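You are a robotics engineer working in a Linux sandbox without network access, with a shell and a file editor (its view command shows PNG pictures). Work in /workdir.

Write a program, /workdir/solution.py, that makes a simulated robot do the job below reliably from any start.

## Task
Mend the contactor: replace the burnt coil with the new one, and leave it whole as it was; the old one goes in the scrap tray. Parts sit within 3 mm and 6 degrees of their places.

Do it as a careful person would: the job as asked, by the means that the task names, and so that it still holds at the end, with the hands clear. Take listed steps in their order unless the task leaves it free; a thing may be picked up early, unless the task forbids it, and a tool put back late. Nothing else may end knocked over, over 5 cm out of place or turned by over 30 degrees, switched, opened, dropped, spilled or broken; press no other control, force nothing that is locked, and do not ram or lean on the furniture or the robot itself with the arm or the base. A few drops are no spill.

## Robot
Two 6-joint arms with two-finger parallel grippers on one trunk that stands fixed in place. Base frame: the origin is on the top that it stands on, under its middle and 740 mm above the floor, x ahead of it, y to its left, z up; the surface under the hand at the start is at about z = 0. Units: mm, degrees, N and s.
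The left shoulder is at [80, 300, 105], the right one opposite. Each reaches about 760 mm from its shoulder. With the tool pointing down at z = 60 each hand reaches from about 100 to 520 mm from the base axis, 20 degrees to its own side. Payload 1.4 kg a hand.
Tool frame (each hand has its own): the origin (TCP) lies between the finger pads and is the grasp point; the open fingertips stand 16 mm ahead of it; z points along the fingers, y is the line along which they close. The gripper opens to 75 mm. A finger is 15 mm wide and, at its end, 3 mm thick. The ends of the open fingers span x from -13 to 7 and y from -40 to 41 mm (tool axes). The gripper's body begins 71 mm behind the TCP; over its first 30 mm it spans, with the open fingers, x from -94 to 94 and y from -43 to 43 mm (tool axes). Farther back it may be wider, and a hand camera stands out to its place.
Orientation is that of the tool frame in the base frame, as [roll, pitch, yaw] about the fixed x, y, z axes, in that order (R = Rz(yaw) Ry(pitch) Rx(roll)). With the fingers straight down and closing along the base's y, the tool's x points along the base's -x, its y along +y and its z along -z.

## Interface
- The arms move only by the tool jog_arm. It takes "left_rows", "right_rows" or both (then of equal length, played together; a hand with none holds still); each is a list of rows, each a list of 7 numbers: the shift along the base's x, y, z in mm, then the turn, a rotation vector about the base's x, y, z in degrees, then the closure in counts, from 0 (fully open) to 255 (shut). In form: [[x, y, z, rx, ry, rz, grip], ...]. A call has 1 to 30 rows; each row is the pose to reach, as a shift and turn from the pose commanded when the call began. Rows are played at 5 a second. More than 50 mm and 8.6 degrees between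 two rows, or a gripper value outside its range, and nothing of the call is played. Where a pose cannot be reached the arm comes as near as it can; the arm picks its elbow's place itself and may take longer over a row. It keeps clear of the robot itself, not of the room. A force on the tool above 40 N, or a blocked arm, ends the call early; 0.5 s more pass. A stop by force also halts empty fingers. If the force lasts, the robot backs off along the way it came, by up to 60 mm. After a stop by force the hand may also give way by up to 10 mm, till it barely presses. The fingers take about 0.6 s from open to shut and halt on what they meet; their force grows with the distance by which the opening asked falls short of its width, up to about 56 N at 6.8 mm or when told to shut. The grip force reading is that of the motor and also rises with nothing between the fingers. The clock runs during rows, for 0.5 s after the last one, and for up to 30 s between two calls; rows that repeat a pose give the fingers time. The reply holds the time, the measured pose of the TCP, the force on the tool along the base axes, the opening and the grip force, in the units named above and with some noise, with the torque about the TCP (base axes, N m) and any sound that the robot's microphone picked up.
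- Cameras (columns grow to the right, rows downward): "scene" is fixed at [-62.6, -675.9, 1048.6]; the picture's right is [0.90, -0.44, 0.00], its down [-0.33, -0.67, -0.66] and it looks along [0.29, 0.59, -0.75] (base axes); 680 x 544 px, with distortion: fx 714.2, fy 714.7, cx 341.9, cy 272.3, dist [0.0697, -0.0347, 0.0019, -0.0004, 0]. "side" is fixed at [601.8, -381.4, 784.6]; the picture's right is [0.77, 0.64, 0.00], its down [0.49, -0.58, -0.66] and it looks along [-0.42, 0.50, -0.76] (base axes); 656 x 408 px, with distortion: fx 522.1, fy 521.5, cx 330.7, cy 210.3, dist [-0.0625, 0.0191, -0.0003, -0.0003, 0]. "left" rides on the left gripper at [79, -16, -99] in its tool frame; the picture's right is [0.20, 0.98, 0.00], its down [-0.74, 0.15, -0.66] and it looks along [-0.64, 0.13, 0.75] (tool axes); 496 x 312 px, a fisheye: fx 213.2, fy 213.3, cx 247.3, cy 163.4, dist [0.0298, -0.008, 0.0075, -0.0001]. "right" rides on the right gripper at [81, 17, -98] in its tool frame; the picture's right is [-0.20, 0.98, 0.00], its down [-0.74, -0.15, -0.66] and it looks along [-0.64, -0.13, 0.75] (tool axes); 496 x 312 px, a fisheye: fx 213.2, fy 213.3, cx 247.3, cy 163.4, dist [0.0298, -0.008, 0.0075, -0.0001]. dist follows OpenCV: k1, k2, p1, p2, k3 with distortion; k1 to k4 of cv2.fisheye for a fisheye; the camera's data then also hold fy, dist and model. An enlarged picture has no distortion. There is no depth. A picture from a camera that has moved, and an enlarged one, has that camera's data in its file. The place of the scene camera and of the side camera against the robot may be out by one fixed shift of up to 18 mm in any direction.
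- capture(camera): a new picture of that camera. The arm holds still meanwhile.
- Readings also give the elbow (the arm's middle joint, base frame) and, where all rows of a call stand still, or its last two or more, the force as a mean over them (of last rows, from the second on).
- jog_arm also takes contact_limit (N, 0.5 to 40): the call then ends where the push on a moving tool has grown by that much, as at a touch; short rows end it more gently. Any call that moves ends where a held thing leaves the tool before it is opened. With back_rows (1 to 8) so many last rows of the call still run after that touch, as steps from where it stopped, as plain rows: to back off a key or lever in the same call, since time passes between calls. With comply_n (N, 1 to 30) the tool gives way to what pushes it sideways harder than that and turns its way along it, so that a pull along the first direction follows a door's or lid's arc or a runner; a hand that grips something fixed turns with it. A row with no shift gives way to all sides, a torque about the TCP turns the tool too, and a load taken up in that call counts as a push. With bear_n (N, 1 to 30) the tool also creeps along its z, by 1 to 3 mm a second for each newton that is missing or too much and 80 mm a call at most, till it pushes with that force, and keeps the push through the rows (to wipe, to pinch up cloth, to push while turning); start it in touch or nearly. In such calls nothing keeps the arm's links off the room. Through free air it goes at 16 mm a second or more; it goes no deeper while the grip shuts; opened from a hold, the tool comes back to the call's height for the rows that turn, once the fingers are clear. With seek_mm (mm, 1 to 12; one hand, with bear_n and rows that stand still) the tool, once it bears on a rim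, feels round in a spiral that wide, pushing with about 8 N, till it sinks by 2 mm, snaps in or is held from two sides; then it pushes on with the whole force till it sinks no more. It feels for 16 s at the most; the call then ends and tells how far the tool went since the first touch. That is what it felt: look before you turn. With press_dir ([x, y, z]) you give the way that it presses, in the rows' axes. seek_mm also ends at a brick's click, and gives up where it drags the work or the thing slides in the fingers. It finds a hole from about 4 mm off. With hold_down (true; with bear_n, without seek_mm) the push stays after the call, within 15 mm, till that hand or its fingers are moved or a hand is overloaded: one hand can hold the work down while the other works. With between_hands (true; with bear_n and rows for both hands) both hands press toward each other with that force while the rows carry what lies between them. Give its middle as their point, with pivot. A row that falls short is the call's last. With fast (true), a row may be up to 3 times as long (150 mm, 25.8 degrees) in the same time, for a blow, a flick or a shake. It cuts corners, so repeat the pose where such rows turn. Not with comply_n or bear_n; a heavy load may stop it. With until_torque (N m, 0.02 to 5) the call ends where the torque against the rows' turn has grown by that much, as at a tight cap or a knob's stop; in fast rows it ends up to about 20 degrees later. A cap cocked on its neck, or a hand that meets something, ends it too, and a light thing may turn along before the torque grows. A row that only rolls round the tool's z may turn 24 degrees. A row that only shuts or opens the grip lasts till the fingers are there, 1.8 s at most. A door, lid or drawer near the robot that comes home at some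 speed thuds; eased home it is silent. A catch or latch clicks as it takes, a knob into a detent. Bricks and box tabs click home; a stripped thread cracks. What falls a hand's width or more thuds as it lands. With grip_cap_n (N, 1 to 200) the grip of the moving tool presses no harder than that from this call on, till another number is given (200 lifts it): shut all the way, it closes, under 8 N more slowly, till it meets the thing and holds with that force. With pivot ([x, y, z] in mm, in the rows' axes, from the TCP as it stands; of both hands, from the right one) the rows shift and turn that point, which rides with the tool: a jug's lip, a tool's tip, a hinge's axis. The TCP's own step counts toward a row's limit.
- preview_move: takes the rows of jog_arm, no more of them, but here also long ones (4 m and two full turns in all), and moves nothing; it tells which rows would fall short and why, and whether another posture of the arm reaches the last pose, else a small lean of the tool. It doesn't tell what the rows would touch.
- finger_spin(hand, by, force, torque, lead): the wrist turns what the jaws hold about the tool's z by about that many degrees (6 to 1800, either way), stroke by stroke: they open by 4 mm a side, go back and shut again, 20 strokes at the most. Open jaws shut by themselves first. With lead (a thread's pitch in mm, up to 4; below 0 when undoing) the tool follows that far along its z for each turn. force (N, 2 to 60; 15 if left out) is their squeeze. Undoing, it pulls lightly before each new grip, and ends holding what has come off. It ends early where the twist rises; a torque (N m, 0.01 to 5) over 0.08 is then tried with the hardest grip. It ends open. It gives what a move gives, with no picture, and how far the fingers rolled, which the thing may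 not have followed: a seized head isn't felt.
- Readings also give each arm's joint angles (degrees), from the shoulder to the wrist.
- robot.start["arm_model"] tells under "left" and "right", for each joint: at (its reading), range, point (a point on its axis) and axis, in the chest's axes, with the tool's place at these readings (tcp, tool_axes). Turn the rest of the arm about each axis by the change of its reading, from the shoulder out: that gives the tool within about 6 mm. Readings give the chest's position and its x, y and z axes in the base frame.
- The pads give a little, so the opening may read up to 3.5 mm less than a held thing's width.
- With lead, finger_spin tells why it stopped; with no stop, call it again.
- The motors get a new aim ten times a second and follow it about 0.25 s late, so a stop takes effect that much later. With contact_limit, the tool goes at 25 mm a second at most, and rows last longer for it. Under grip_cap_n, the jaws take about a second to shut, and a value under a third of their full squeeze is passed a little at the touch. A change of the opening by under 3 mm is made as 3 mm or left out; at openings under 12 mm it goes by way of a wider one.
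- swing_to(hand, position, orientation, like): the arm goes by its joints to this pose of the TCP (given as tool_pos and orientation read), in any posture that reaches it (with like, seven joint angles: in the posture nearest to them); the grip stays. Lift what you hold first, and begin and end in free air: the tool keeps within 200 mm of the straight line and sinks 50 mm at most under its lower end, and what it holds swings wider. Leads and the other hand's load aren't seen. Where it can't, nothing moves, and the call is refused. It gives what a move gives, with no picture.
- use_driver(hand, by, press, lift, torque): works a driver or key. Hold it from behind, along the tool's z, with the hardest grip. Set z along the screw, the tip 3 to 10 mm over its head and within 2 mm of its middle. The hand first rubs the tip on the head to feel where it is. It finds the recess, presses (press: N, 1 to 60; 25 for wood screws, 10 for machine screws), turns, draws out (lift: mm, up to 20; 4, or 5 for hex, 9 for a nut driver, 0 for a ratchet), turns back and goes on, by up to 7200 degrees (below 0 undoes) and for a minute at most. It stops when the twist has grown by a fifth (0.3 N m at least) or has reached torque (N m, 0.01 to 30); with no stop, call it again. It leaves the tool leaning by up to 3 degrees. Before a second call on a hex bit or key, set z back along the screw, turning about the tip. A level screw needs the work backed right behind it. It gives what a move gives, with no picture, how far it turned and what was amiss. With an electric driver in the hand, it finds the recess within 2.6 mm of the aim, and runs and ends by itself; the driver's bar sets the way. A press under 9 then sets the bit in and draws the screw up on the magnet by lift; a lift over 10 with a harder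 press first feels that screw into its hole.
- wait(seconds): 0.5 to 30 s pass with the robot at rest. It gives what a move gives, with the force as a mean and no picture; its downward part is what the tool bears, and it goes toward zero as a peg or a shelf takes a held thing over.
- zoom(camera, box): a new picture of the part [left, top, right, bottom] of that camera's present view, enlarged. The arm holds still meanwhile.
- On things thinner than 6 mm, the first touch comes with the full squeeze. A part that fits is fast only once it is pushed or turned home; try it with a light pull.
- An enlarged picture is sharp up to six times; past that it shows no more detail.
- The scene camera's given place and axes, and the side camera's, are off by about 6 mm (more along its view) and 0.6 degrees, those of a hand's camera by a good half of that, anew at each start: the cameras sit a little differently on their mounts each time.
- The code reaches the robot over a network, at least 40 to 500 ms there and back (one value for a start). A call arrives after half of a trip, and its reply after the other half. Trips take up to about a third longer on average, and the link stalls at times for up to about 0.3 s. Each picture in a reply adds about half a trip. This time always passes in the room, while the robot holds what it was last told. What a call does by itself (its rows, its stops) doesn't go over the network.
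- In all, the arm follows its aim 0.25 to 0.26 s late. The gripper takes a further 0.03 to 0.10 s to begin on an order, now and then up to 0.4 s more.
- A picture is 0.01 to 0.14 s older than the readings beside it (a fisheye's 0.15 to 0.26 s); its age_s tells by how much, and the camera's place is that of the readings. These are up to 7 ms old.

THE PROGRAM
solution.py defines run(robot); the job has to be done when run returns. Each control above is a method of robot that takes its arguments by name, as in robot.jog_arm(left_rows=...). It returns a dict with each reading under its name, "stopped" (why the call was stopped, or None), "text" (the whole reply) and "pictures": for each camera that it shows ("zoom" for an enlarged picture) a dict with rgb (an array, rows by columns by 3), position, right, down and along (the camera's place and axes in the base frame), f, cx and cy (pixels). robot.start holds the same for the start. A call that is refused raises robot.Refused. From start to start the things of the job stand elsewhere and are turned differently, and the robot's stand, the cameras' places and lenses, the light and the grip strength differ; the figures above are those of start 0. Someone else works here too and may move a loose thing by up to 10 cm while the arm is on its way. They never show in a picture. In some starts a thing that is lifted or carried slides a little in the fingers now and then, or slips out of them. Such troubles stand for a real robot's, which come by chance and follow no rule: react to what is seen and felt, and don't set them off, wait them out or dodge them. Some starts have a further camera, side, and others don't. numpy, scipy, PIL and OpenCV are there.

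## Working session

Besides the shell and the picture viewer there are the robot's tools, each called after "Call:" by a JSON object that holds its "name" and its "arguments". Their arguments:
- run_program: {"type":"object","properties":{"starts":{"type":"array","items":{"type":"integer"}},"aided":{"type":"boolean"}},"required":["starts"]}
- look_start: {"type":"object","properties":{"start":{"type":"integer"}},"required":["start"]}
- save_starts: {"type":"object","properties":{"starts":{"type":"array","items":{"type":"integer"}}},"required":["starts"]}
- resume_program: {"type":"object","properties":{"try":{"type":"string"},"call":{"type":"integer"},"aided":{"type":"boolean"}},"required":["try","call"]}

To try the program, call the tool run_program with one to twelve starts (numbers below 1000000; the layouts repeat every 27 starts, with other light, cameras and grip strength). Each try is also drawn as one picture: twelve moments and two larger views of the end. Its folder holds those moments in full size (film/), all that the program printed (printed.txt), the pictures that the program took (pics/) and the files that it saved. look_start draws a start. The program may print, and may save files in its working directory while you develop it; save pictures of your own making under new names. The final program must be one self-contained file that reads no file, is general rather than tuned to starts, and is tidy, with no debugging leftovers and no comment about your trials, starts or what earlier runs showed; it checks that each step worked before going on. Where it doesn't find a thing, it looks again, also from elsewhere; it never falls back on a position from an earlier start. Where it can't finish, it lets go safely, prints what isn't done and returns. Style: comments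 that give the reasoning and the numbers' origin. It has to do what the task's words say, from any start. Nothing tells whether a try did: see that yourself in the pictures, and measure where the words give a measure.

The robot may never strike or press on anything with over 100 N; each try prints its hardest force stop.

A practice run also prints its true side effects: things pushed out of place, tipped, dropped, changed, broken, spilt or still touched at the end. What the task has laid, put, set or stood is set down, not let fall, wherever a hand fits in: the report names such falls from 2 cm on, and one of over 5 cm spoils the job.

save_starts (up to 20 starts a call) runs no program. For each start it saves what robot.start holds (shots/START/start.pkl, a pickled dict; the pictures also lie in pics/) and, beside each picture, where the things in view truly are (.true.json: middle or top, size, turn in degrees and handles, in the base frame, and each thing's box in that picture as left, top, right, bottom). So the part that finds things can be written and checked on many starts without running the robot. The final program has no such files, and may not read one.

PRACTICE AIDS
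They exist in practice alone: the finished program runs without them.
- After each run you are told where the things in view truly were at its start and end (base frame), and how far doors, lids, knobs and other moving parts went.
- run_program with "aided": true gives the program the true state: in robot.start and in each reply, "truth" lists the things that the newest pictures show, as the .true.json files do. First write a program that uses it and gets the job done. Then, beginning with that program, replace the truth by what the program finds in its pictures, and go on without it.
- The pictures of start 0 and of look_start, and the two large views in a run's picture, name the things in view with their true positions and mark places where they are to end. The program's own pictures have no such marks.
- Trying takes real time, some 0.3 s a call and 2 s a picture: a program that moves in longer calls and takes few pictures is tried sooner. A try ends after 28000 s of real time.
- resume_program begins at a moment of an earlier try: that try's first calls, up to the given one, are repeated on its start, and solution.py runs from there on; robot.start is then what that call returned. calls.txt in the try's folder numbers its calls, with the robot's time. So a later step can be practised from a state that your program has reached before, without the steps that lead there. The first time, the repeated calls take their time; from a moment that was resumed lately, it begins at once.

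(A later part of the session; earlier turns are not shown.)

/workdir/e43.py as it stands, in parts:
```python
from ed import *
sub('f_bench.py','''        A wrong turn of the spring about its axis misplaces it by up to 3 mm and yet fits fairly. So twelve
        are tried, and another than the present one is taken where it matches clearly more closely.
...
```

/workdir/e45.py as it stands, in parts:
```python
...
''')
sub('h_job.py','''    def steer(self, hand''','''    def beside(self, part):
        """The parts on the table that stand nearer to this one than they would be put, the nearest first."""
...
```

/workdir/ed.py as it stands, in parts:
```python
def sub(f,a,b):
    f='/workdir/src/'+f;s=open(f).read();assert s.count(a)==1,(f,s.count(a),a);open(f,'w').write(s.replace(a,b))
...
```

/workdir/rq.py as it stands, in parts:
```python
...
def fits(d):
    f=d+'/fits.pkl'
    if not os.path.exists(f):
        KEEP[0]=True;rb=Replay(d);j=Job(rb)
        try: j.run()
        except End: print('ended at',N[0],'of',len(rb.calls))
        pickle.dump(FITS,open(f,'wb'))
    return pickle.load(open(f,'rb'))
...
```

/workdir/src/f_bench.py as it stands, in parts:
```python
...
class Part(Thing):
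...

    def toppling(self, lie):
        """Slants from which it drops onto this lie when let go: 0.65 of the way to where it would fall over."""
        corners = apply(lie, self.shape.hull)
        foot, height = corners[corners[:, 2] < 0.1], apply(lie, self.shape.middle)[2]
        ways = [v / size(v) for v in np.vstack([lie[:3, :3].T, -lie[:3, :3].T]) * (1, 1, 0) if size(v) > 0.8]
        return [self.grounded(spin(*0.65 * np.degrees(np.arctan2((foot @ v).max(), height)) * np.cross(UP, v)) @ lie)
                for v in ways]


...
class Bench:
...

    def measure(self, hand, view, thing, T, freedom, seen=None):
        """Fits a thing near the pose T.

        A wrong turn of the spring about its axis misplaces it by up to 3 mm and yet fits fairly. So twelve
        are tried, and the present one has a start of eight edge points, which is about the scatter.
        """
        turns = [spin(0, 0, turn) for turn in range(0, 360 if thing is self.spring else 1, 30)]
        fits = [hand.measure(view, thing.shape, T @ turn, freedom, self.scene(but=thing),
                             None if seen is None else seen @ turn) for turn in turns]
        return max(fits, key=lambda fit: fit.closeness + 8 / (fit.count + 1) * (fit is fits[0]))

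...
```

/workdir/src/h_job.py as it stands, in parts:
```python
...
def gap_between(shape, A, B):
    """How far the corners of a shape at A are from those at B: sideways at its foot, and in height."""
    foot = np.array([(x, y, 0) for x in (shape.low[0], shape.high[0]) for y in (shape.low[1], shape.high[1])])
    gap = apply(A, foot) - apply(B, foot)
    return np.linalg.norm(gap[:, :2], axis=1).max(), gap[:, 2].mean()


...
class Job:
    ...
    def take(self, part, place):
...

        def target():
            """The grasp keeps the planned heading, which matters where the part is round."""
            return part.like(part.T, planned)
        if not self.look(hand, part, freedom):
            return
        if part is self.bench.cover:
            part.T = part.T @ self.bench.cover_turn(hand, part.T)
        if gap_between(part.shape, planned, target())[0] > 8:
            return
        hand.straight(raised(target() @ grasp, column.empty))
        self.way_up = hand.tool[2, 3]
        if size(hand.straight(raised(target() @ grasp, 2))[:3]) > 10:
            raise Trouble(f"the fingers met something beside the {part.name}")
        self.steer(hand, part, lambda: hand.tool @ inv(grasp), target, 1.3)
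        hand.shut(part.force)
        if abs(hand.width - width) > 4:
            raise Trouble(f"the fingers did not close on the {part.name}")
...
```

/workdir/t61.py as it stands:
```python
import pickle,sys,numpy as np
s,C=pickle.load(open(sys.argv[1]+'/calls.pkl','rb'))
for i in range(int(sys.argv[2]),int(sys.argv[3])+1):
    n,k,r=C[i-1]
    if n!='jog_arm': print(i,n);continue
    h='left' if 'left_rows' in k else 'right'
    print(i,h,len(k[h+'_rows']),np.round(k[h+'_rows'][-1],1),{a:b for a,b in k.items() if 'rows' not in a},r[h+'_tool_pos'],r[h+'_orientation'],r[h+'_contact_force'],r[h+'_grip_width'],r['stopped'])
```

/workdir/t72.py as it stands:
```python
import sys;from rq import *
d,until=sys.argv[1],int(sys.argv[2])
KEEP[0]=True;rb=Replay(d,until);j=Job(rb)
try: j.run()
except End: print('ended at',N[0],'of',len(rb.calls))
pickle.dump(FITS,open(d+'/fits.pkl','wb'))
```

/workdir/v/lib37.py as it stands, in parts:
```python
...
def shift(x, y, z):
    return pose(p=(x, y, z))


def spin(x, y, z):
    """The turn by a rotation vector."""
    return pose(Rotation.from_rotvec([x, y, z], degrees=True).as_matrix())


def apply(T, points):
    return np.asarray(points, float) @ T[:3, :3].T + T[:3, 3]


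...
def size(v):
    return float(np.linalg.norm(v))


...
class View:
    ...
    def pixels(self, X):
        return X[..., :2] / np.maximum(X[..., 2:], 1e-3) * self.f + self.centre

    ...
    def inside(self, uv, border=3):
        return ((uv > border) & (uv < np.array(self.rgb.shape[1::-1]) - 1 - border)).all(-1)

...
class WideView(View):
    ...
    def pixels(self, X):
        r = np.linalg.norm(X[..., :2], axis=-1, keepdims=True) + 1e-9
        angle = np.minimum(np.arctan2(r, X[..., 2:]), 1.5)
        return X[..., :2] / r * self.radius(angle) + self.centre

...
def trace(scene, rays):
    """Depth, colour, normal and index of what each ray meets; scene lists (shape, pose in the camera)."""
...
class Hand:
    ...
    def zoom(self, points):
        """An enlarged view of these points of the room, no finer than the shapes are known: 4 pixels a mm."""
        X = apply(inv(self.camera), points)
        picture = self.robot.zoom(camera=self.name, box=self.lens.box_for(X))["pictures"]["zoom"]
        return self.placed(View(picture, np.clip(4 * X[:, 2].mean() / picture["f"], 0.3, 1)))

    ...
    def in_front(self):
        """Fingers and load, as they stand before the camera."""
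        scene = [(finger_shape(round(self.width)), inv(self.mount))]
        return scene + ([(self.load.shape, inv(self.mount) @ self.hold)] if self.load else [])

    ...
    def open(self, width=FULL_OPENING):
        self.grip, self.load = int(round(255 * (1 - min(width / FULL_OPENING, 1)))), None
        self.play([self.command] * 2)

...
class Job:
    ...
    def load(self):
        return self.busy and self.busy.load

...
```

View /workdir/v/a.png

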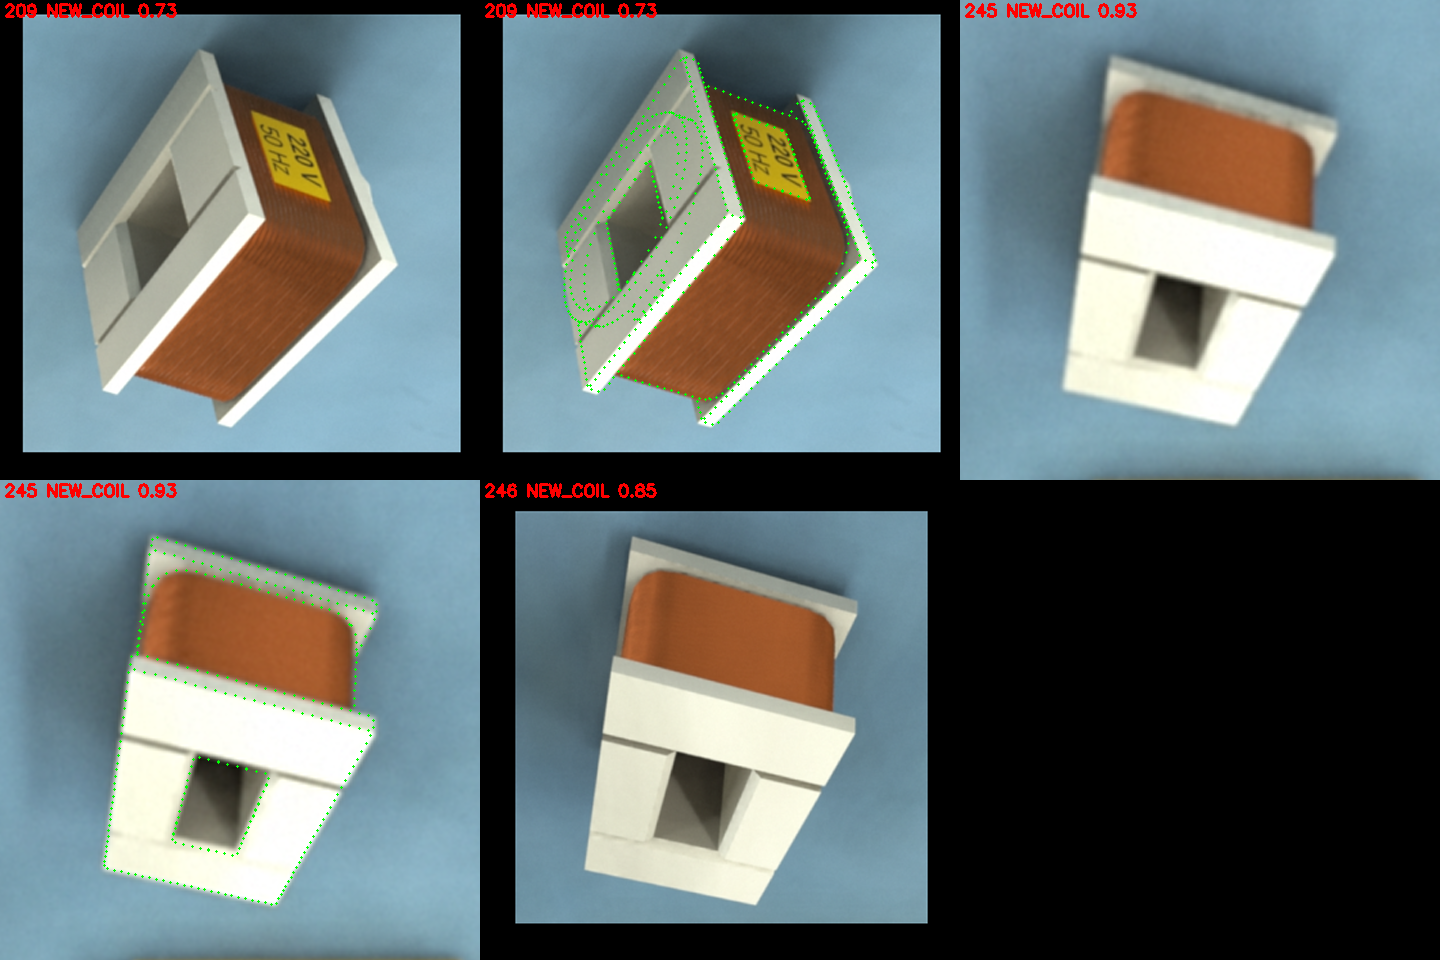

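```bash
cd /workdir && ls runs/*/fits.pkl | wc -l; cat > t73.py <<'E'
import sys;from dev2 import *
FLIP=shift(0,0,28)@spin(180,0,0)
for d in sorted(glob.glob('runs/*/fits.pkl'))[-14:]:
    try: F=pickle.load(open(d,'rb'))
    except Exception as e: continue
    seen=set();k=0
    for f in F:
        if f['name']!='NEW_COIL' or f['q']<0.65 or f['call'] in seen or np.ndim(f['spread'])==1: continue
        seen.add(f['call']);k+=1
        if k>7 and '125' not in d: break
        sp=(1.5,1.5,1.5,2,2,3);ab=shift(0,0,14)
        try: a,b=(Fit(f['view'],NEW_COIL,f['T']@t,sp,f['others'],ab) for t in (np.eye(4),FLIP))
        except Exception as e: print(e);break
        print(d[5:17],f['call'],f"f {f['view'].f/f['T'][2,3]:.1f}  q {a.quality:.2f} {b.quality:.2f}  n {a.count} {b.count}  cl {a.closeness:.2f} {b.closeness:.2f}  extra {(a.closeness*a.count-b.closeness*b.count)/(a.count-b.count+1e-3):.2f}")
E
timeout 570 python3 t73.py
```

```text
16
026_start13/ 104 f 2.7  q 0.89 0.89  n 731 530  cl 0.58 0.59  extra 0.56
026_start13/ 105 f 3.9  q 0.86 0.79  n 728 528  cl 0.54 0.53  extra 0.57
026_start13/ 216 f 3.7  q 0.99 1.00  n 328 168  cl 0.62 0.87  extra 0.36
026_start13/ 219 f 3.7  q 0.79 0.78  n 50 31  cl 0.78 0.89  extra 0.61
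026_start13/ 244 f 3.7  q 0.93 0.96  n 526 344  cl 0.62 0.73  extra 0.40
026_start13/ 250 f 3.8  q 0.97 0.82  n 606 414  cl 0.60 0.62  extra 0.55
026_start13/ 253 f 3.7  q 0.94 0.82  n 650 460  cl 0.57 0.62  extra 0.45
026_start19/ 51 f 2.6  q 0.87 0.86  n 725 543  cl 0.55 0.61  extra 0.40
026_start19/ 52 f 3.8  q 0.88 0.87  n 724 541  cl 0.54 0.61  extra 0.34
026_start19/ 172 f 4.0  q 0.92 0.79  n 505 372  cl 0.60 0.47  extra 0.96
026_start19/ 175 f 3.7  q 0.90 0.85  n 611 447  cl 0.57 0.53  extra 0.69
026_start19/ 178 f 3.8  q 0.88 0.83  n 606 450  cl 0.56 0.52  extra 0.68
026_start19/ 208 f 2.2  q 0.97 0.92  n 303 150  cl 0.74 0.80  extra 0.68
026_start19/ 325 f 2.6  q 0.98 0.97  n 464 314  cl 0.68 0.78  extra 0.48
029_start0/f 43 f 2.8  q 0.99 0.91  n 601 483  cl 0.58 0.60  extra 0.48
029_start0/f 44 f 3.8  q 0.96 0.81  n 602 481  cl 0.60 0.58  extra 0.67
029_start0/f 185 f 3.6  q 0.98 0.90  n 605 437  cl 0.68 0.70  extra 0.61
029_start0/f 188 f 3.5  q 0.92 0.83  n 607 442  cl 0.64 0.65  extra 0.63
029_start0/f 192 f 3.5  q 0.92 0.81  n 605 441  cl 0.64 0.63  extra 0.66
029_start0/f 230 f 2.7  q 0.95 0.94  n 442 276  cl 0.62 0.71  extra 0.47
029_start0/f 249 f 2.6  q 0.95 0.95  n 468 313  cl 0.61 0.69  extra 0.46
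029_start12/ 43 f 2.7  q 0.88 0.87  n 659 506  cl 0.66 0.72  extra 0.46
029_start12/ 44 f 3.8  q 0.89 0.89  n 652 500  cl 0.62 0.69  extra 0.38
029_start12/ 222 f 3.8  q 0.95 0.83  n 623 445  cl 0.62 0.62  extra 0.64
029_start12/ 225 f 3.7  q 0.90 0.80  n 654 457  cl 0.53 0.55  extra 0.50
029_start12/ 230 f 3.7  q 0.89 0.81  n 654 457  cl 0.54 0.52  extra 0.58
029_start12/ 234 f 3.7  q 0.90 0.81  n 674 469  cl 0.55 0.55  extra 0.54
029_start12/ 267 f 2.5  q 0.98 0.93  n 374 193  cl 0.65 0.79  extra 0.50
029_start2/f 107 f 2.7  q 0.97 0.97  n 721 521  cl 0.58 0.62  extra 0.46
029_start2/f 108 f 3.9  q 0.90 0.88  n 721 523  cl 0.56 0.60  extra 0.46
029_start2/f 233 f 3.7  q 0.93 0.84  n 624 446  cl 0.61 0.63  extra 0.56
029_start2/f 236 f 3.7  q 0.91 0.82  n 657 455  cl 0.54 0.59  extra 0.43
029_start2/f 239 f 3.7  q 0.90 0.81  n 655 455  cl 0.54 0.58  extra 0.45
029_start2/f 278 f 2.5  q 0.98 0.94  n 369 194  cl 0.67 0.82  extra 0.51
029_start3/f 43 f 2.7  q 0.98 0.95  n 726 549  cl 0.65 0.69  extra 0.52
029_start3/f 44 f 3.8  q 0.97 0.90  n 709 541  cl 0.59 0.61  extra 0.53
029_start3/f 362 f 3.5  q 0.95 0.94  n 615 436  cl 0.68 0.71  extra 0.61
029_start3/f 365 f 3.5  q 0.95 0.92  n 617 439  cl 0.64 0.68  extra 0.56
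029_start3/f 369 f 3.5  q 0.95 0.92  n 611 432  cl 0.64 0.68  extra 0.55
029_start3/f 388 f 3.5  q 0.92 0.94  n 595 409  cl 0.66 0.70  extra 0.58
029_start3/f 391 f 3.6  q 0.98 0.91  n 605 438  cl 0.68 0.71  extra 0.61
029_start4/f 49 f 2.5  q 0.96 0.98  n 707 528  cl 0.62 0.68  extra 0.46
029_start4/f 50 f 3.8  q 0.93 0.92  n 701 529  cl 0.63 0.69  extra 0.45
029_start4/f 186 f 3.8  q 0.92 0.82  n 622 439  cl 0.60 0.56  extra 0.72
029_start4/f 189 f 3.7  q 0.89 0.79  n 653 454  cl 0.50 0.52  extra 0.46
029_start4/f 193 f 3.7  q 0.87 0.77  n 649 453  cl 0.50 0.51  extra 0.48
029_start4/f 196 f 3.7  q 0.87 0.77  n 649 452  cl 0.49 0.49  extra 0.50
029_start4/f 200 f 3.7  q 0.86 0.78  n 652 452  cl 0.50 0.48  extra 0.52
031_start27/ 47 f 2.7  q 0.99 0.97  n 698 540  cl 0.72 0.74  extra 0.65
031_start27/ 48 f 3.8  q 0.97 0.89  n 695 536  cl 0.67 0.68  extra 0.61
031_start27/ 268 f 3.7  q 0.97 0.87  n 610 442  cl 0.68 0.69  extra 0.67
031_start27/ 271 f 3.6  q 0.96 0.84  n 632 448  cl 0.61 0.63  extra 0.57
031_start27/ 275 f 3.6  q 0.94 0.85  n 640 448  cl 0.59 0.62  extra 0.52
031_start27/ 306 f 2.6  q 0.96 0.95  n 394 223  cl 0.67 0.77  extra 0.54
031_start27/ 325 f 2.7  q 0.97 0.96  n 464 305  cl 0.65 0.74  extra 0.49
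031_start35/ 47 f 2.5  q 0.85 0.84  n 710 532  cl 0.53 0.55  extra 0.45
031_start35/ 48 f 3.8  q 0.90 0.89  n 697 525  cl 0.55 0.62  extra 0.32
031_start35/ 169 f 3.7  q 0.98 0.87  n 607 444  cl 0.69 0.71  extra 0.65
031_start35/ 172 f 3.6  q 0.95 0.82  n 647 449  cl 0.63 0.65  extra 0.57
031_start35/ 201 f 2.6  q 0.97 0.96  n 415 245  cl 0.63 0.79  extra 0.40
031_start35/ 299 f 2.6  q 0.89 0.89  n 467 324  cl 0.57 0.65  extra 0.40
032_start61/ 49 f 2.7  q 0.91 0.81  n 671 513  cl 0.60 0.62  extra 0.52
032_start61/ 50 f 3.8  q 0.82 0.80  n 661 505  cl 0.53 0.58  extra 0.34
032_start61/ 182 f 3.8  q 0.96 0.83  n 660 452  cl 0.62 0.63  extra 0.60
032_start61/ 185 f 3.8  q 0.89 0.83  n 608 429  cl 0.54 0.47  extra 0.69
032_start61/ 188 f 3.8  q 0.89 0.82  n 631 457  cl 0.55 0.49  extra 0.71
032_start61/ 191 f 3.8  q 0.88 0.78  n 604 430  cl 0.54 0.47  extra 0.71
032_start61/ 193 f 3.8  q 0.88 0.80  n 632 457  cl 0.55 0.49  extra 0.70
032_start68/ 49 f 2.9  q 0.94 0.95  n 696 512  cl 0.65 0.68  extra 0.57
032_start68/ 50 f 3.8  q 0.91 0.90  n 701 518  cl 0.60 0.61  extra 0.56
032_start68/ 185 f 3.6  q 0.98 0.89  n 600 440  cl 0.70 0.72  extra 0.64
032_start68/ 188 f 3.6  q 0.95 0.87  n 611 444  cl 0.65 0.66  extra 0.63
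032_start68/ 190 f 3.5  q 0.94 0.86  n 615 446  cl 0.64 0.65  extra 0.61
032_start68/ 225 f 2.6  q 0.96 0.96  n 425 257  cl 0.64 0.72  extra 0.51
032_start68/ 682 f 2.4  q 0.95 0.96  n 512 358  cl 0.62 0.69  extra 0.45
035_start85/ 46 f 2.5  q 0.94 0.97  n 704 527  cl 0.61 0.66  extra 0.45
035_start85/ 47 f 3.8  q 0.91 0.92  n 699 529  cl 0.63 0.68  extra 0.47
035_start85/ 177 f 3.7  q 0.93 0.82  n 626 446  cl 0.64 0.62  extra 0.70
035_start85/ 180 f 3.7  q 0.88 0.85  n 653 454  cl 0.53 0.51  extra 0.59
035_start85/ 183 f 3.7  q 0.88 0.82  n 652 452  cl 0.52 0.50  extra 0.56
035_start85/ 217 f 2.5  q 0.99 0.94  n 373 194  cl 0.69 0.84  extra 0.53
035_start88/ 57 f 2.9  q 0.87 0.80  n 669 514  cl 0.60 0.63  extra 0.51
035_start88/ 58 f 3.8  q 0.80 0.76  n 662 505  cl 0.55 0.60  extra 0.42
035_start88/ 173 f 3.8  q 0.92 0.79  n 659 456  cl 0.60 0.58  extra 0.65
035_start88/ 176 f 3.8  q 0.89 0.81  n 635 456  cl 0.54 0.46  extra 0.73
035_start88/ 181 f 3.8  q 0.88 0.82  n 631 456  cl 0.54 0.47  extra 0.72
035_start88/ 183 f 3.8  q 0.88 0.81  n 634 460  cl 0.55 0.47  extra 0.75
035_start88/ 213 f 2.3  q 0.97 0.91  n 333 156  cl 0.70 0.81  extra 0.60
037_start125 43 f 2.7  q 0.98 0.94  n 707 538  cl 0.62 0.66  extra 0.50
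037_start125 44 f 3.8  q 0.97 0.91  n 697 537  cl 0.65 0.69  extra 0.50
037_start125 192 f 3.7  q 0.97 0.87  n 626 446  cl 0.66 0.69  extra 0.57
037_start125 195 f 3.7  q 0.94 0.83  n 657 455  cl 0.57 0.62  extra 0.44
037_start125 197 f 3.7  q 0.94 0.86  n 654 455  cl 0.58 0.65  extra 0.42
037_start125 207 f 1.7  q 0.90 0.88  n 716 540  cl 0.50 0.58  extra 0.26
037_start125 208 f 3.9  q 0.73 0.64  n 705 535  cl 0.38 0.43  extra 0.25
037_start125 209 f 3.9  q 0.73 0.64  n 705 535  cl 0.39 0.43  extra 0.25
037_start125 215 f 4.2  q 0.65 0.88  n 300 367  cl 0.44 0.61  extra 1.39
037_start125 243 f 2.0  q 0.79 0.92  n 528 343  cl 0.44 0.64  extra 0.09
037_start125 244 f 3.8  q 0.79 0.86  n 518 343  cl 0.44 0.64  extra 0.04
037_start125 245 f 3.8  q 0.78 0.85  n 518 343  cl 0.44 0.63  extra 0.05
037_start125 246 f 4.3  q 0.85 0.79  n 343 518  cl 0.63 0.43  extra 0.04
037_start125 251 f 3.6  q 0.72 0.78  n 600 434  cl 0.47 0.60  extra 0.14
037_start125 254 f 3.5  q 0.74 0.76  n 608 441  cl 0.47 0.58  extra 0.21
037_start125 280 f 2.7  q 0.77 0.73  n 480 314  cl 0.34 0.48  extra 0.08
```

```bash
cd /workdir && cat > t74.py <<'E'
import sys;from dev2 import *
for d in sorted(glob.glob('runs/*/fits.pkl')):
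    try: F=pickle.load(open(d,'rb'))
    except Exception as e: continue
    seen=set();out=[]
    for f in F:
        if f['name']!='NEW_COIL' or f['q']<0.65 or f['call'] in seen or np.ndim(f['spread'])==1 or f['count' if 0 else 'view'].f/f['T'][2,3]<2.2: continue
        seen.add(f['call']);v,T=f['view'],f['T']
        facing=-T[:3,2]@T[:3,3]/size(T[:3,3])
        X=apply(T,[(x,y,28*(facing>0)) for y in (-20.3,20.3) for x in (-2,0,2)])
        vis=trace(f['others'],X/X[:,2:])[0]>X[:,2]
        uv=v.pixels(X);vis&=v.inside(uv)
        if not vis.any(): continue
        c=v.smooth[tuple(np.rint(uv[vis]).astype(int).T[::-1])]
        r=np.sort((c[:,2]+5)/(c[:,0]+5))
        out.append(f"{f['call']}:{facing:.1f}/{vis.sum()}/{r[min(1,len(r)-1)]:.2f}")
    print(d[5:17],' '.join(out[:7] if '125' not in d else out))
E
timeout 570 python3 t74.py
```

```text
Traceback (most recent call last):
  File "/workdir/t74.py", line 7, in <module>
    if f['name']!='NEW_COIL' or f['q']<0.65 or f['call'] in seen or np.ndim(f['spread'])==1 or f['count' if 0 else 'view'].f/f['T'][2,3]<2.2: continue
                                                                                               ~^^^^^^^^^^^^^^^^^^^^^^^^^^
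KeyError: 'view'
```

```bash
cd /workdir && grep -E "> (take|find)|leaving|taking|TROUBLE|thud" runs/037_start123/log.txt | cut -c1-150 | awk -F'[][]' '$2>=330'
```

```text
[333] > take cover seat t=551.1
[333]   taking right cover q=[50. 32. 83. 31. 83. -7.] grasp=[ -7.   0.  58.   0. -35.   0.] w=56 (60, 15, 75)
[353]   leaving seat [350. -72.  24.   0.   0.  -1.] q=[ 45.   4. 113.  35. 114.  41.] hold=[ -6.2   0.1  56.6  -0.2 -35.3  -0.3]
[354] !! jog_arm stopped in row 15 (right hand): the held thing left the tool; the commanded pose is now the measured one ['heard: thud']
[354] !! TROUBLE in carry: stopped in row 15 (right hand): the held thing left the tool; the commanded pose is now the measured one
[357] > find cover t=588.5
[362] > take cover seat t=601.8
[362]   taking right cover q=[25. 13. 81. 63. 67. -1.] grasp=[ -7.   0.  56.   0. -50.   0.] w=56 (70, 5, 75)
[366] > find cover t=620.4
[371] > take cover seat t=620.4
[371] !! TROUBLE in taking: no hand can get at the cover
[372] > find cover t=635.8
[378] > take cover seat t=640.2
[378] !! TROUBLE in taking: no hand can get at the cover
[379] > find cover t=649.9
[435] > take cover seat t=764.8
[435]   taking right cover q=[ 64.  46.  72.  14.  72. -13.] grasp=[ -0.  -1.  87.  31.  31. -86.] w=45 (55, 15, 65)
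[441] > take cover seat t=789.7
[441]   taking right cover q=[ 64.  45.  75.  10.  71. -13.] grasp=[  0.   0.  87. -27.  27.  87.] w=45 (55, 15, 65)
[447] !! TROUBLE in take: the fingers met something beside the cover
[449] > take cover seat t=801.5
[449]   taking right cover q=[ 64.  52.  57.  30.  74. -15.] grasp=[  0.   1.  87. -35.  35.  85.] w=45 (55, 15, 65)
[479]   leaving table [ 166.   52.    0.   -0.   -0. -120.] q=[50. 27. 98. 64. 47. 76.] hold=[  0.    1.4  88.3 -34.8  34.6  85.6]
[496] > take cover seat t=866.2
[496]   taking left cover q=[ 67.  -3. 120.  51.  78. -52.] grasp=[ -5.   0.  60.   0. -15.   0.] w=56 (60, 15, 75)
[523]   leaving table [358. 124.   0.   0.   0.  30.] q=[ 32.  12. 104.  53. 103.  62.] hold=[ -6.1  -0.2  59.4  -0.1 -14.7   0.3]
[540] > take cover seat t=946.2
[540]   taking right cover q=[ 59.  34.  77.  35. 105.  25.] grasp=[ -7.   0.  58.   0. -35.   0.] w=56 (60, 15, 75)
[564]   leaving seat [350. -72.  24.   0.   0.  -1.] q=[ 46.   5. 112.  36. 114.  42.] hold=[ -6.7  -0.   57.8  -0.5 -35.3  -0.9]
[565] !! jog_arm stopped in row 18 (right hand): the held thing left the tool; the commanded pose is now the measured one ['heard: thud']
[565] !! TROUBLE in carry: stopped in row 18 (right hand): the held thing left the tool; the commanded pose is now the measured one
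[568] > find cover t=997.0
[572] > take cover seat t=999.7
[572]   taking right cover q=[33. 20. 85. 48. 85. 16.] grasp=[   1.    0.   48.   -0. -155.   -0.] w=56 (90, 20, 75)
[575] > find cover t=1027.0
[579] > take cover seat t=1027.0
[579]   taking right cover q=[ 29.  19.  84.  46. 102.  22.] grasp=[   2.    0.   48.   -0. -165.   -0.] w=56 (90, 10, 75)
[582] > find cover t=1054.2
[589] > take cover seat t=1060.7
[589]   taking right cover q=[ 15.  -1. 111.  35.  93.  10.] grasp=[   2.    0.   48.   -0. -165.   -0.] w=56 (85, 10, 75)
[592] > find cover t=1087.5
[597] > take cover seat t=1094.0
[597] !! TROUBLE in taking: no hand can get at the cover
[598] > find cover t=1099.2
[600] > take cover seat t=1099.2
[600] !! TROUBLE in taking: no hand can get at the cover
[601] > find cover t=1102.4
[604] > take cover seat t=1102.4
[604] !! TROUBLE in taking: no hand can get at the cover
[605] > find cover t=1108.2
[613] > take cover seat t=1115.5
[613]   taking right cover q=[-5. 18. 97. 32. 83. -7.] grasp=[   2.    0.   48.   -0. -165.   -0.] w=56 (90, 90, 64)
[616] > find cover t=1135.3
[620] > take cover seat t=1135.3
[620] !! TROUBLE in taking: no hand can get at the cover
[621] > find cover t=1143.6
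[624] > take cover seat t=1143.6
[624] !! TROUBLE in taking: no hand can get at the cover
[625] > find cover t=1152.2
[628] > take cover seat t=1152.2
[628] !! TROUBLE in taking: no hand can get at the cover
[629] > find cover t=1160.6
[632] > take cover seat t=1160.6
[632] !! TROUBLE in taking: no hand can get at the cover
[633] > find cover t=1169.7
[641] > take cover seat t=1182.7
[641]   taking right cover q=[ -0.  15. 102.  33.  94.   1.] grasp=[   2.    0.   48.   -0. -165.   -0.] w=56 (95, 40, 75)
[644] > find cover t=1205.3
[648] > take cover seat t=1205.3
[648] !! TROUBLE in taking: no hand can get at the cover
```

View /workdir/runs/037_start123/film.png

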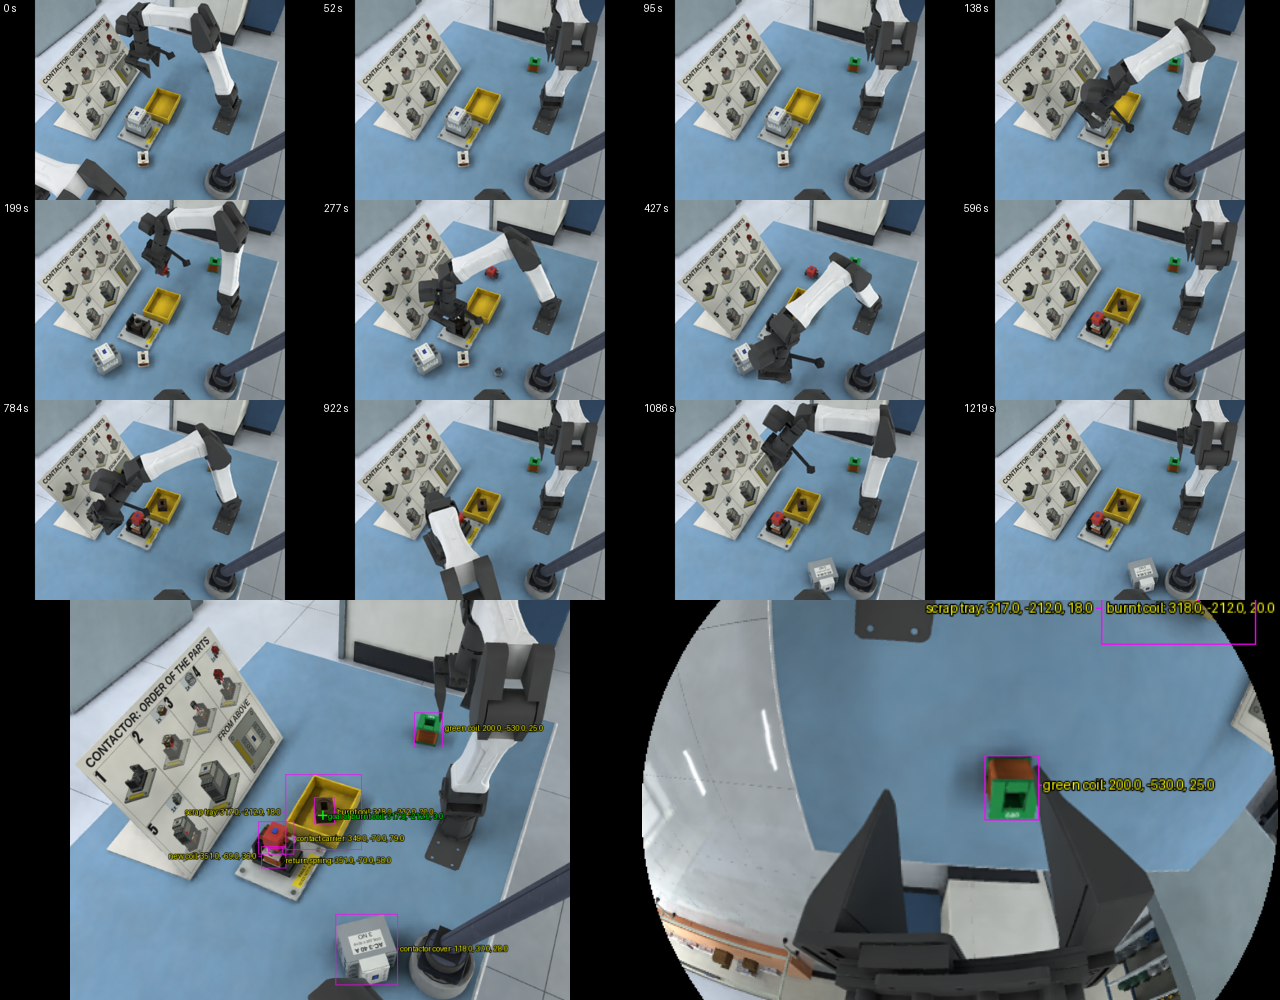

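```bash
cd /workdir && sed -i "s/    try: F=pickle.load(open(d,'rb'))/    try: F=[f for f in pickle.load(open(d,'rb')) if 'view' in f and 'others' in f]/; s/f\['count' if 0 else 'view'\]/f['view']/" t74.py && (timeout 1500 python3 t72.py runs/037_start123 600 > v/o1.txt 2>&1 &) ; timeout 570 python3 t74.py
```

```text
011_start1/f 
026_start12/ 43:0.8/6/0.30 44:0.8/6/0.30
026_start13/ 104:0.6/6/0.35 105:0.6/6/0.34 216:0.8/3/0.92 219:0.7/3/0.94 244:0.8/6/0.30 250:0.7/6/0.32 253:0.6/6/0.38
026_start19/ 51:0.9/6/0.27 52:0.9/6/0.26 172:0.7/3/0.35 175:0.5/6/0.31 178:0.5/6/0.33 208:0.6/6/0.32 325:0.8/6/0.27
029_start0/f 43:0.8/3/0.32 44:0.8/3/0.31 185:0.9/6/0.29 188:0.8/6/0.27 192:0.8/6/0.27 230:0.9/6/0.30 249:0.8/6/0.31
029_start12/ 43:0.8/6/0.30 44:0.8/6/0.29 222:0.8/6/0.32 225:0.6/6/0.36 230:0.6/6/0.36 234:0.6/6/0.35 267:0.8/6/0.29
029_start2/f 107:0.6/6/0.32 108:0.6/6/0.31 233:0.8/6/0.32 236:0.6/6/0.34 239:0.6/6/0.35 278:0.8/6/0.29
029_start3/f 43:0.9/6/0.38 44:0.9/6/0.36 362:0.9/6/0.35 365:0.9/6/0.32 369:0.9/6/0.32 388:1.0/6/0.35 391:0.9/6/0.38
029_start4/f 49:0.9/6/0.26 50:0.9/6/0.26 186:0.8/6/0.30 189:0.6/6/0.36 193:0.6/6/0.39 196:0.6/6/0.38 200:0.6/6/0.37
031_start27/ 47:0.8/6/0.31 48:0.8/6/0.32 268:0.8/6/0.29 271:0.7/6/0.28 275:0.7/6/0.29 306:0.8/6/0.30 325:0.8/6/0.29
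031_start35/ 47:0.9/6/0.28 48:0.9/6/0.27 169:0.8/6/0.27 172:0.7/6/0.28 201:0.8/6/0.28 299:0.9/3/0.27
032_start61/ 49:0.8/6/0.31 50:0.8/6/0.31 182:0.7/6/0.34 185:0.5/6/0.31 188:0.5/6/0.33 191:0.5/6/0.33 193:0.5/6/0.37
032_start68/ 49:0.8/6/0.24 50:0.8/6/0.25 185:0.8/6/0.24 188:0.8/6/0.24 190:0.8/6/0.22 225:0.9/6/0.24 682:0.8/6/0.29
035_start85/ 46:0.9/6/0.26 47:0.9/6/0.26 177:0.8/6/0.30 180:0.6/6/0.38 183:0.6/6/0.34 217:0.8/6/0.29
035_start88/ 57:0.8/6/0.25 58:0.8/6/0.25 173:0.6/6/0.36 176:0.5/6/0.33 181:0.5/6/0.32 183:0.5/6/0.34 213:0.7/6/0.31
037_start125 43:0.8/6/0.29 44:0.8/6/0.27 192:0.8/6/0.31 195:0.6/6/0.33 197:0.6/6/0.34 208:0.5/6/0.93 209:0.5/6/0.93 215:-0.1/6/0.49 244:0.8/6/0.91 245:0.8/6/0.91 246:-0.7/6/0.91 251:0.9/6/0.93 254:0.8/6/0.92 280:0.9/6/0.91
```

```bash
cd /workdir && cat > e46.py <<'E'
from ed import *
sub('f_bench.py','''    def measure(self, hand, view, thing''','''    def coil_reversed(self, hand):
        """Whether the new coil is seen to lie the other way round than it was fitted; its edges hardly tell.

        Only the flange with the ring has brass terminals. Their blue is 0.3 of their red, and the flange's 0.9.
        """
        view = hand.zoom(apply(self.new.T, NEW_COIL.hull))
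        T = inv(view.T) @ self.new.T
        facing = -T[:3, 2] @ T[:3, 3] / size(T[:3, 3])  # above 0 where that flange is towards the camera
        X = apply(T, [(x, y, 28 * (facing > 0)) for x in (-2, 0, 2) for y in (-20.3, 20.3)])
        scene = hand.in_front() + [(shape, inv(view.T) @ place) for shape, place in self.scene(but=self.new)]
        uv = view.pixels(X[trace(scene, X / X[:, 2:])[0] > X[:, 2]])
        red, _, blue = view.smooth[tuple(np.rint(uv[view.inside(uv)]).astype(int).T[::-1])].T
        return abs(facing) > 0.35 and len(red) > 3 and (np.sum(blue < 0.6 * red) > 1) != (facing > 0)

    def measure(self, hand, view, thing''')
sub('h_job.py','''        if gap_between(part.shape, planned, target())[0] > 8:
''','''        if part is self.bench.new and self.bench.coil_reversed(hand):
            part.turn_over()
            return
        if gap_between(part.shape, planned, target())[0] > 8:
''')
sub('f_bench.py','''    def toppling(self, lie):''','''    def turn_over(self):
        """Takes it to lie end for end, in the same place."""
        middle = self.shape.middle
        self.T = self.T @ shift(*middle) @ spin(180, 0, 0) @ shift(*-middle)

    def toppling(self, lie):''')
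E
python3 e46.py; sleep 400; cat v/o1.txt; ls -la runs/037_start123/fits.pkl; awk -F'[][]' '($2>=565 && $2<=600)' runs/037_start123/log.txt | grep -E "fit COVER q=0.[6-9]|pick_out|> find|route" | cut -c1-120 | head -60
```

```text
ended at 600 of 650
-rw-r--r-- 1 agent agent 576945662 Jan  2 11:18 runs/037_start123/fits.pkl
[568] > find cover t=997.0
[568] > pick_out right cover   t=997.0
[568]   route right n=15 top=212
[570] > pick_out right cover    t=999.7
[571]     fit COVER q=0.65 n=192 f=192 d=[-7.  14.9  4.6 15.   2.8 22.1]
[572]     fit COVER q=0.83 n=336 f=1196 d=[-0.2 -0.2 -0.5  8.  -1.6  0. ]
[572]   route right n=30 top=219
[575] > find cover t=1027.0
[575] > pick_out right cover   t=1027.0
[576]     fit COVER q=0.77 n=656 f=199 d=[  3.8  -5.3  -1.4 -17.5  -6.1  -1.2]
[576]     fit COVER q=0.73 n=161 f=199 d=[ 10.2  18.8   6.1  13.9 -10.5  18.2]
[576]     fit COVER q=0.93 n=330 f=199 d=[11.8 16.3  1.2 38.6 -5.7 17.5]
[576]     fit COVER q=0.96 n=455 f=199 d=[ 20.7  25.3   6.8  36.3 -13.9  19. ]
[576]     fit COVER q=0.71 n=781 f=199 d=[-14.2 -11.3   5.   -4.5   3.4 -10.5]
[576]     fit COVER q=0.86 n=675 f=199 d=[  5.3 -24.4 -10.2 -13.9   2.1   9.6]
[577]     fit COVER q=0.68 n=161 f=715 d=[ 0.4  1.8 -2.9  3.  -9.1 -1. ]
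[577]     fit COVER q=0.74 n=198 f=715 d=[ 0.1 -0.2 -0.5 -2.3  0.2 -0.2]
[577]     fit COVER q=0.66 n=159 f=199 d=[ 1.6 11.6 12.7 -4.8  7.3 13. ]
[577]     fit COVER q=0.64 n=138 f=199 d=[  0.  -13.9   9.7   3.5 -11.1  11.6]
[577]     fit COVER q=0.70 n=160 f=199 d=[  4.7  -0.6   3.3 -24.2   8.3   9.3]
[577]     fit COVER q=0.67 n=210 f=199 d=[ -1.3 -13.7  12.   -3.1  -2.   19.1]
[577]     fit COVER q=0.67 n=95 f=199 d=[-5.7 17.7 -1.6  1.3 36.9  2.1]
[577]     fit COVER q=0.66 n=274 f=199 d=[ 10.3 -28.6   0.3 -22.3 -17.5  13.3]
[579]   route right n=19 top=237
[582] > find cover t=1054.2
[582] > pick_out right cover   t=1054.2
[582]   route right n=59 top=244
[585] > pick_out right cover    t=1060.7
[586]     fit COVER q=0.63 n=807 f=368 d=[-21.4 -14.7  13.3  -0.8   5.7  -2.1]
[586]     fit COVER q=0.88 n=377 f=368 d=[  1.4 -19.5  11.2 -14.7  -8.9  15.8]
[586]     fit COVER q=0.61 n=838 f=368 d=[  2.8  17.3  -3.    4.2  -4.  -14.2]
[586]     fit COVER q=0.66 n=410 f=368 d=[-10.2  -4.    8.5 -12.3  -2.9  35.6]
[587]     fit COVER q=0.72 n=186 f=910 d=[ 0.1  1.  -1.3  3.1  0.2 -0.1]
[587]     fit COVER q=0.79 n=615 f=910 d=[-0.3 -0.2 -4.2 -3.   5.7 -0.2]
[587]     fit COVER q=0.61 n=476 f=368 d=[  3.    7.9  -0.9  -5.1  -8.2 -13.8]
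[588]     fit COVER q=0.67 n=806 f=368 d=[-18.7 -12.6  25.6  -1.6   7.8  18.7]
[588]     fit COVER q=0.83 n=260 f=368 d=[ 6.4 11.8  0.7 -2.3  8.2  2.6]
[588]     fit COVER q=0.89 n=492 f=368 d=[  8.4  28.1  -1.2  21.2   1.5 -18.6]
[589]     fit COVER q=0.80 n=298 f=887 d=[-0.2 -0.7  3.2 -0.3  6.1  0.1]
[589]   route right n=37 top=216
[592] > find cover t=1087.5
[592] > pick_out right cover   t=1087.5
[592]   route right n=35 top=215
[595] > pick_out right cover    t=1094.0
[596]     fit COVER q=0.73 n=843 f=270 d=[-9.7 21.2 -8.1 23.6  2.   1. ]
[596]     fit COVER q=0.79 n=357 f=270 d=[ -2.7  26.8  -0.6  15.6   1.2 -15. ]
[597]     fit COVER q=0.77 n=839 f=726 d=[ -7.5 -15.2 -10.5  -6.2  -1.7   1.1]
[598] > find cover t=1099.2
[598] > pick_out right cover   t=1099.2
[599]     fit COVER q=0.69 n=738 f=351 d=[-15.8 -19.  -17.3   1.7  -2.    6.6]
[599]     fit COVER q=0.71 n=904 f=351 d=[ -3.7  -0.3 -11.7   0.4 -10.   -9.5]
[599]     fit COVER q=0.89 n=682 f=351 d=[ -7.   35.3   0.5   9.2 -21.4   2.2]
[599]     fit COVER q=0.88 n=830 f=351 d=[ -3.  -12.4 -13.6  -9.7 -14.   10.2]
[599]     fit COVER q=0.62 n=634 f=351 d=[  4.9  25.9  11.2  24.5  -8.7 -13.3]
[600]     fit COVER q=0.91 n=285 f=701 d=[ -0.8 -13.    8.7 -11.7  -0.2  -0.5]
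[600]     fit COVER q=0.91 n=285 f=701 d=[-1.7  0.3  3.2 -1.4  1.5  0.1]
```

```bash
cd /workdir && python3 rq.py runs/037_start123 COVER 362 571 572 577 597 600; grep -n "cover" runs/037_start123/log.txt | sed -n '1,3p' >/dev/null; python3 t61.py 037_start123 352 356 2>&1 | cut -c1-220;  python3 t61.py 037_start123 563 567 2>&1 | cut -c1-220
```

```text
Traceback (most recent call last):
  File "/workdir/t61.py", line 2, in <module>
    s,C=pickle.load(open(sys.argv[1]+'/calls.pkl','rb'))
                    ~~~~^^^^^^^^^^^^^^^^^^^^^^^^^^^^^^^
FileNotFoundError: [Errno 2] No such file or directory: '037_start123/calls.pkl'
Traceback (most recent call last):
  File "/workdir/t61.py", line 2, in <module>
    s,C=pickle.load(open(sys.argv[1]+'/calls.pkl','rb'))
                    ~~~~^^^^^^^^^^^^^^^^^^^^^^^^^^^^^^^
FileNotFoundError: [Errno 2] No such file or directory: '037_start123/calls.pkl'
```

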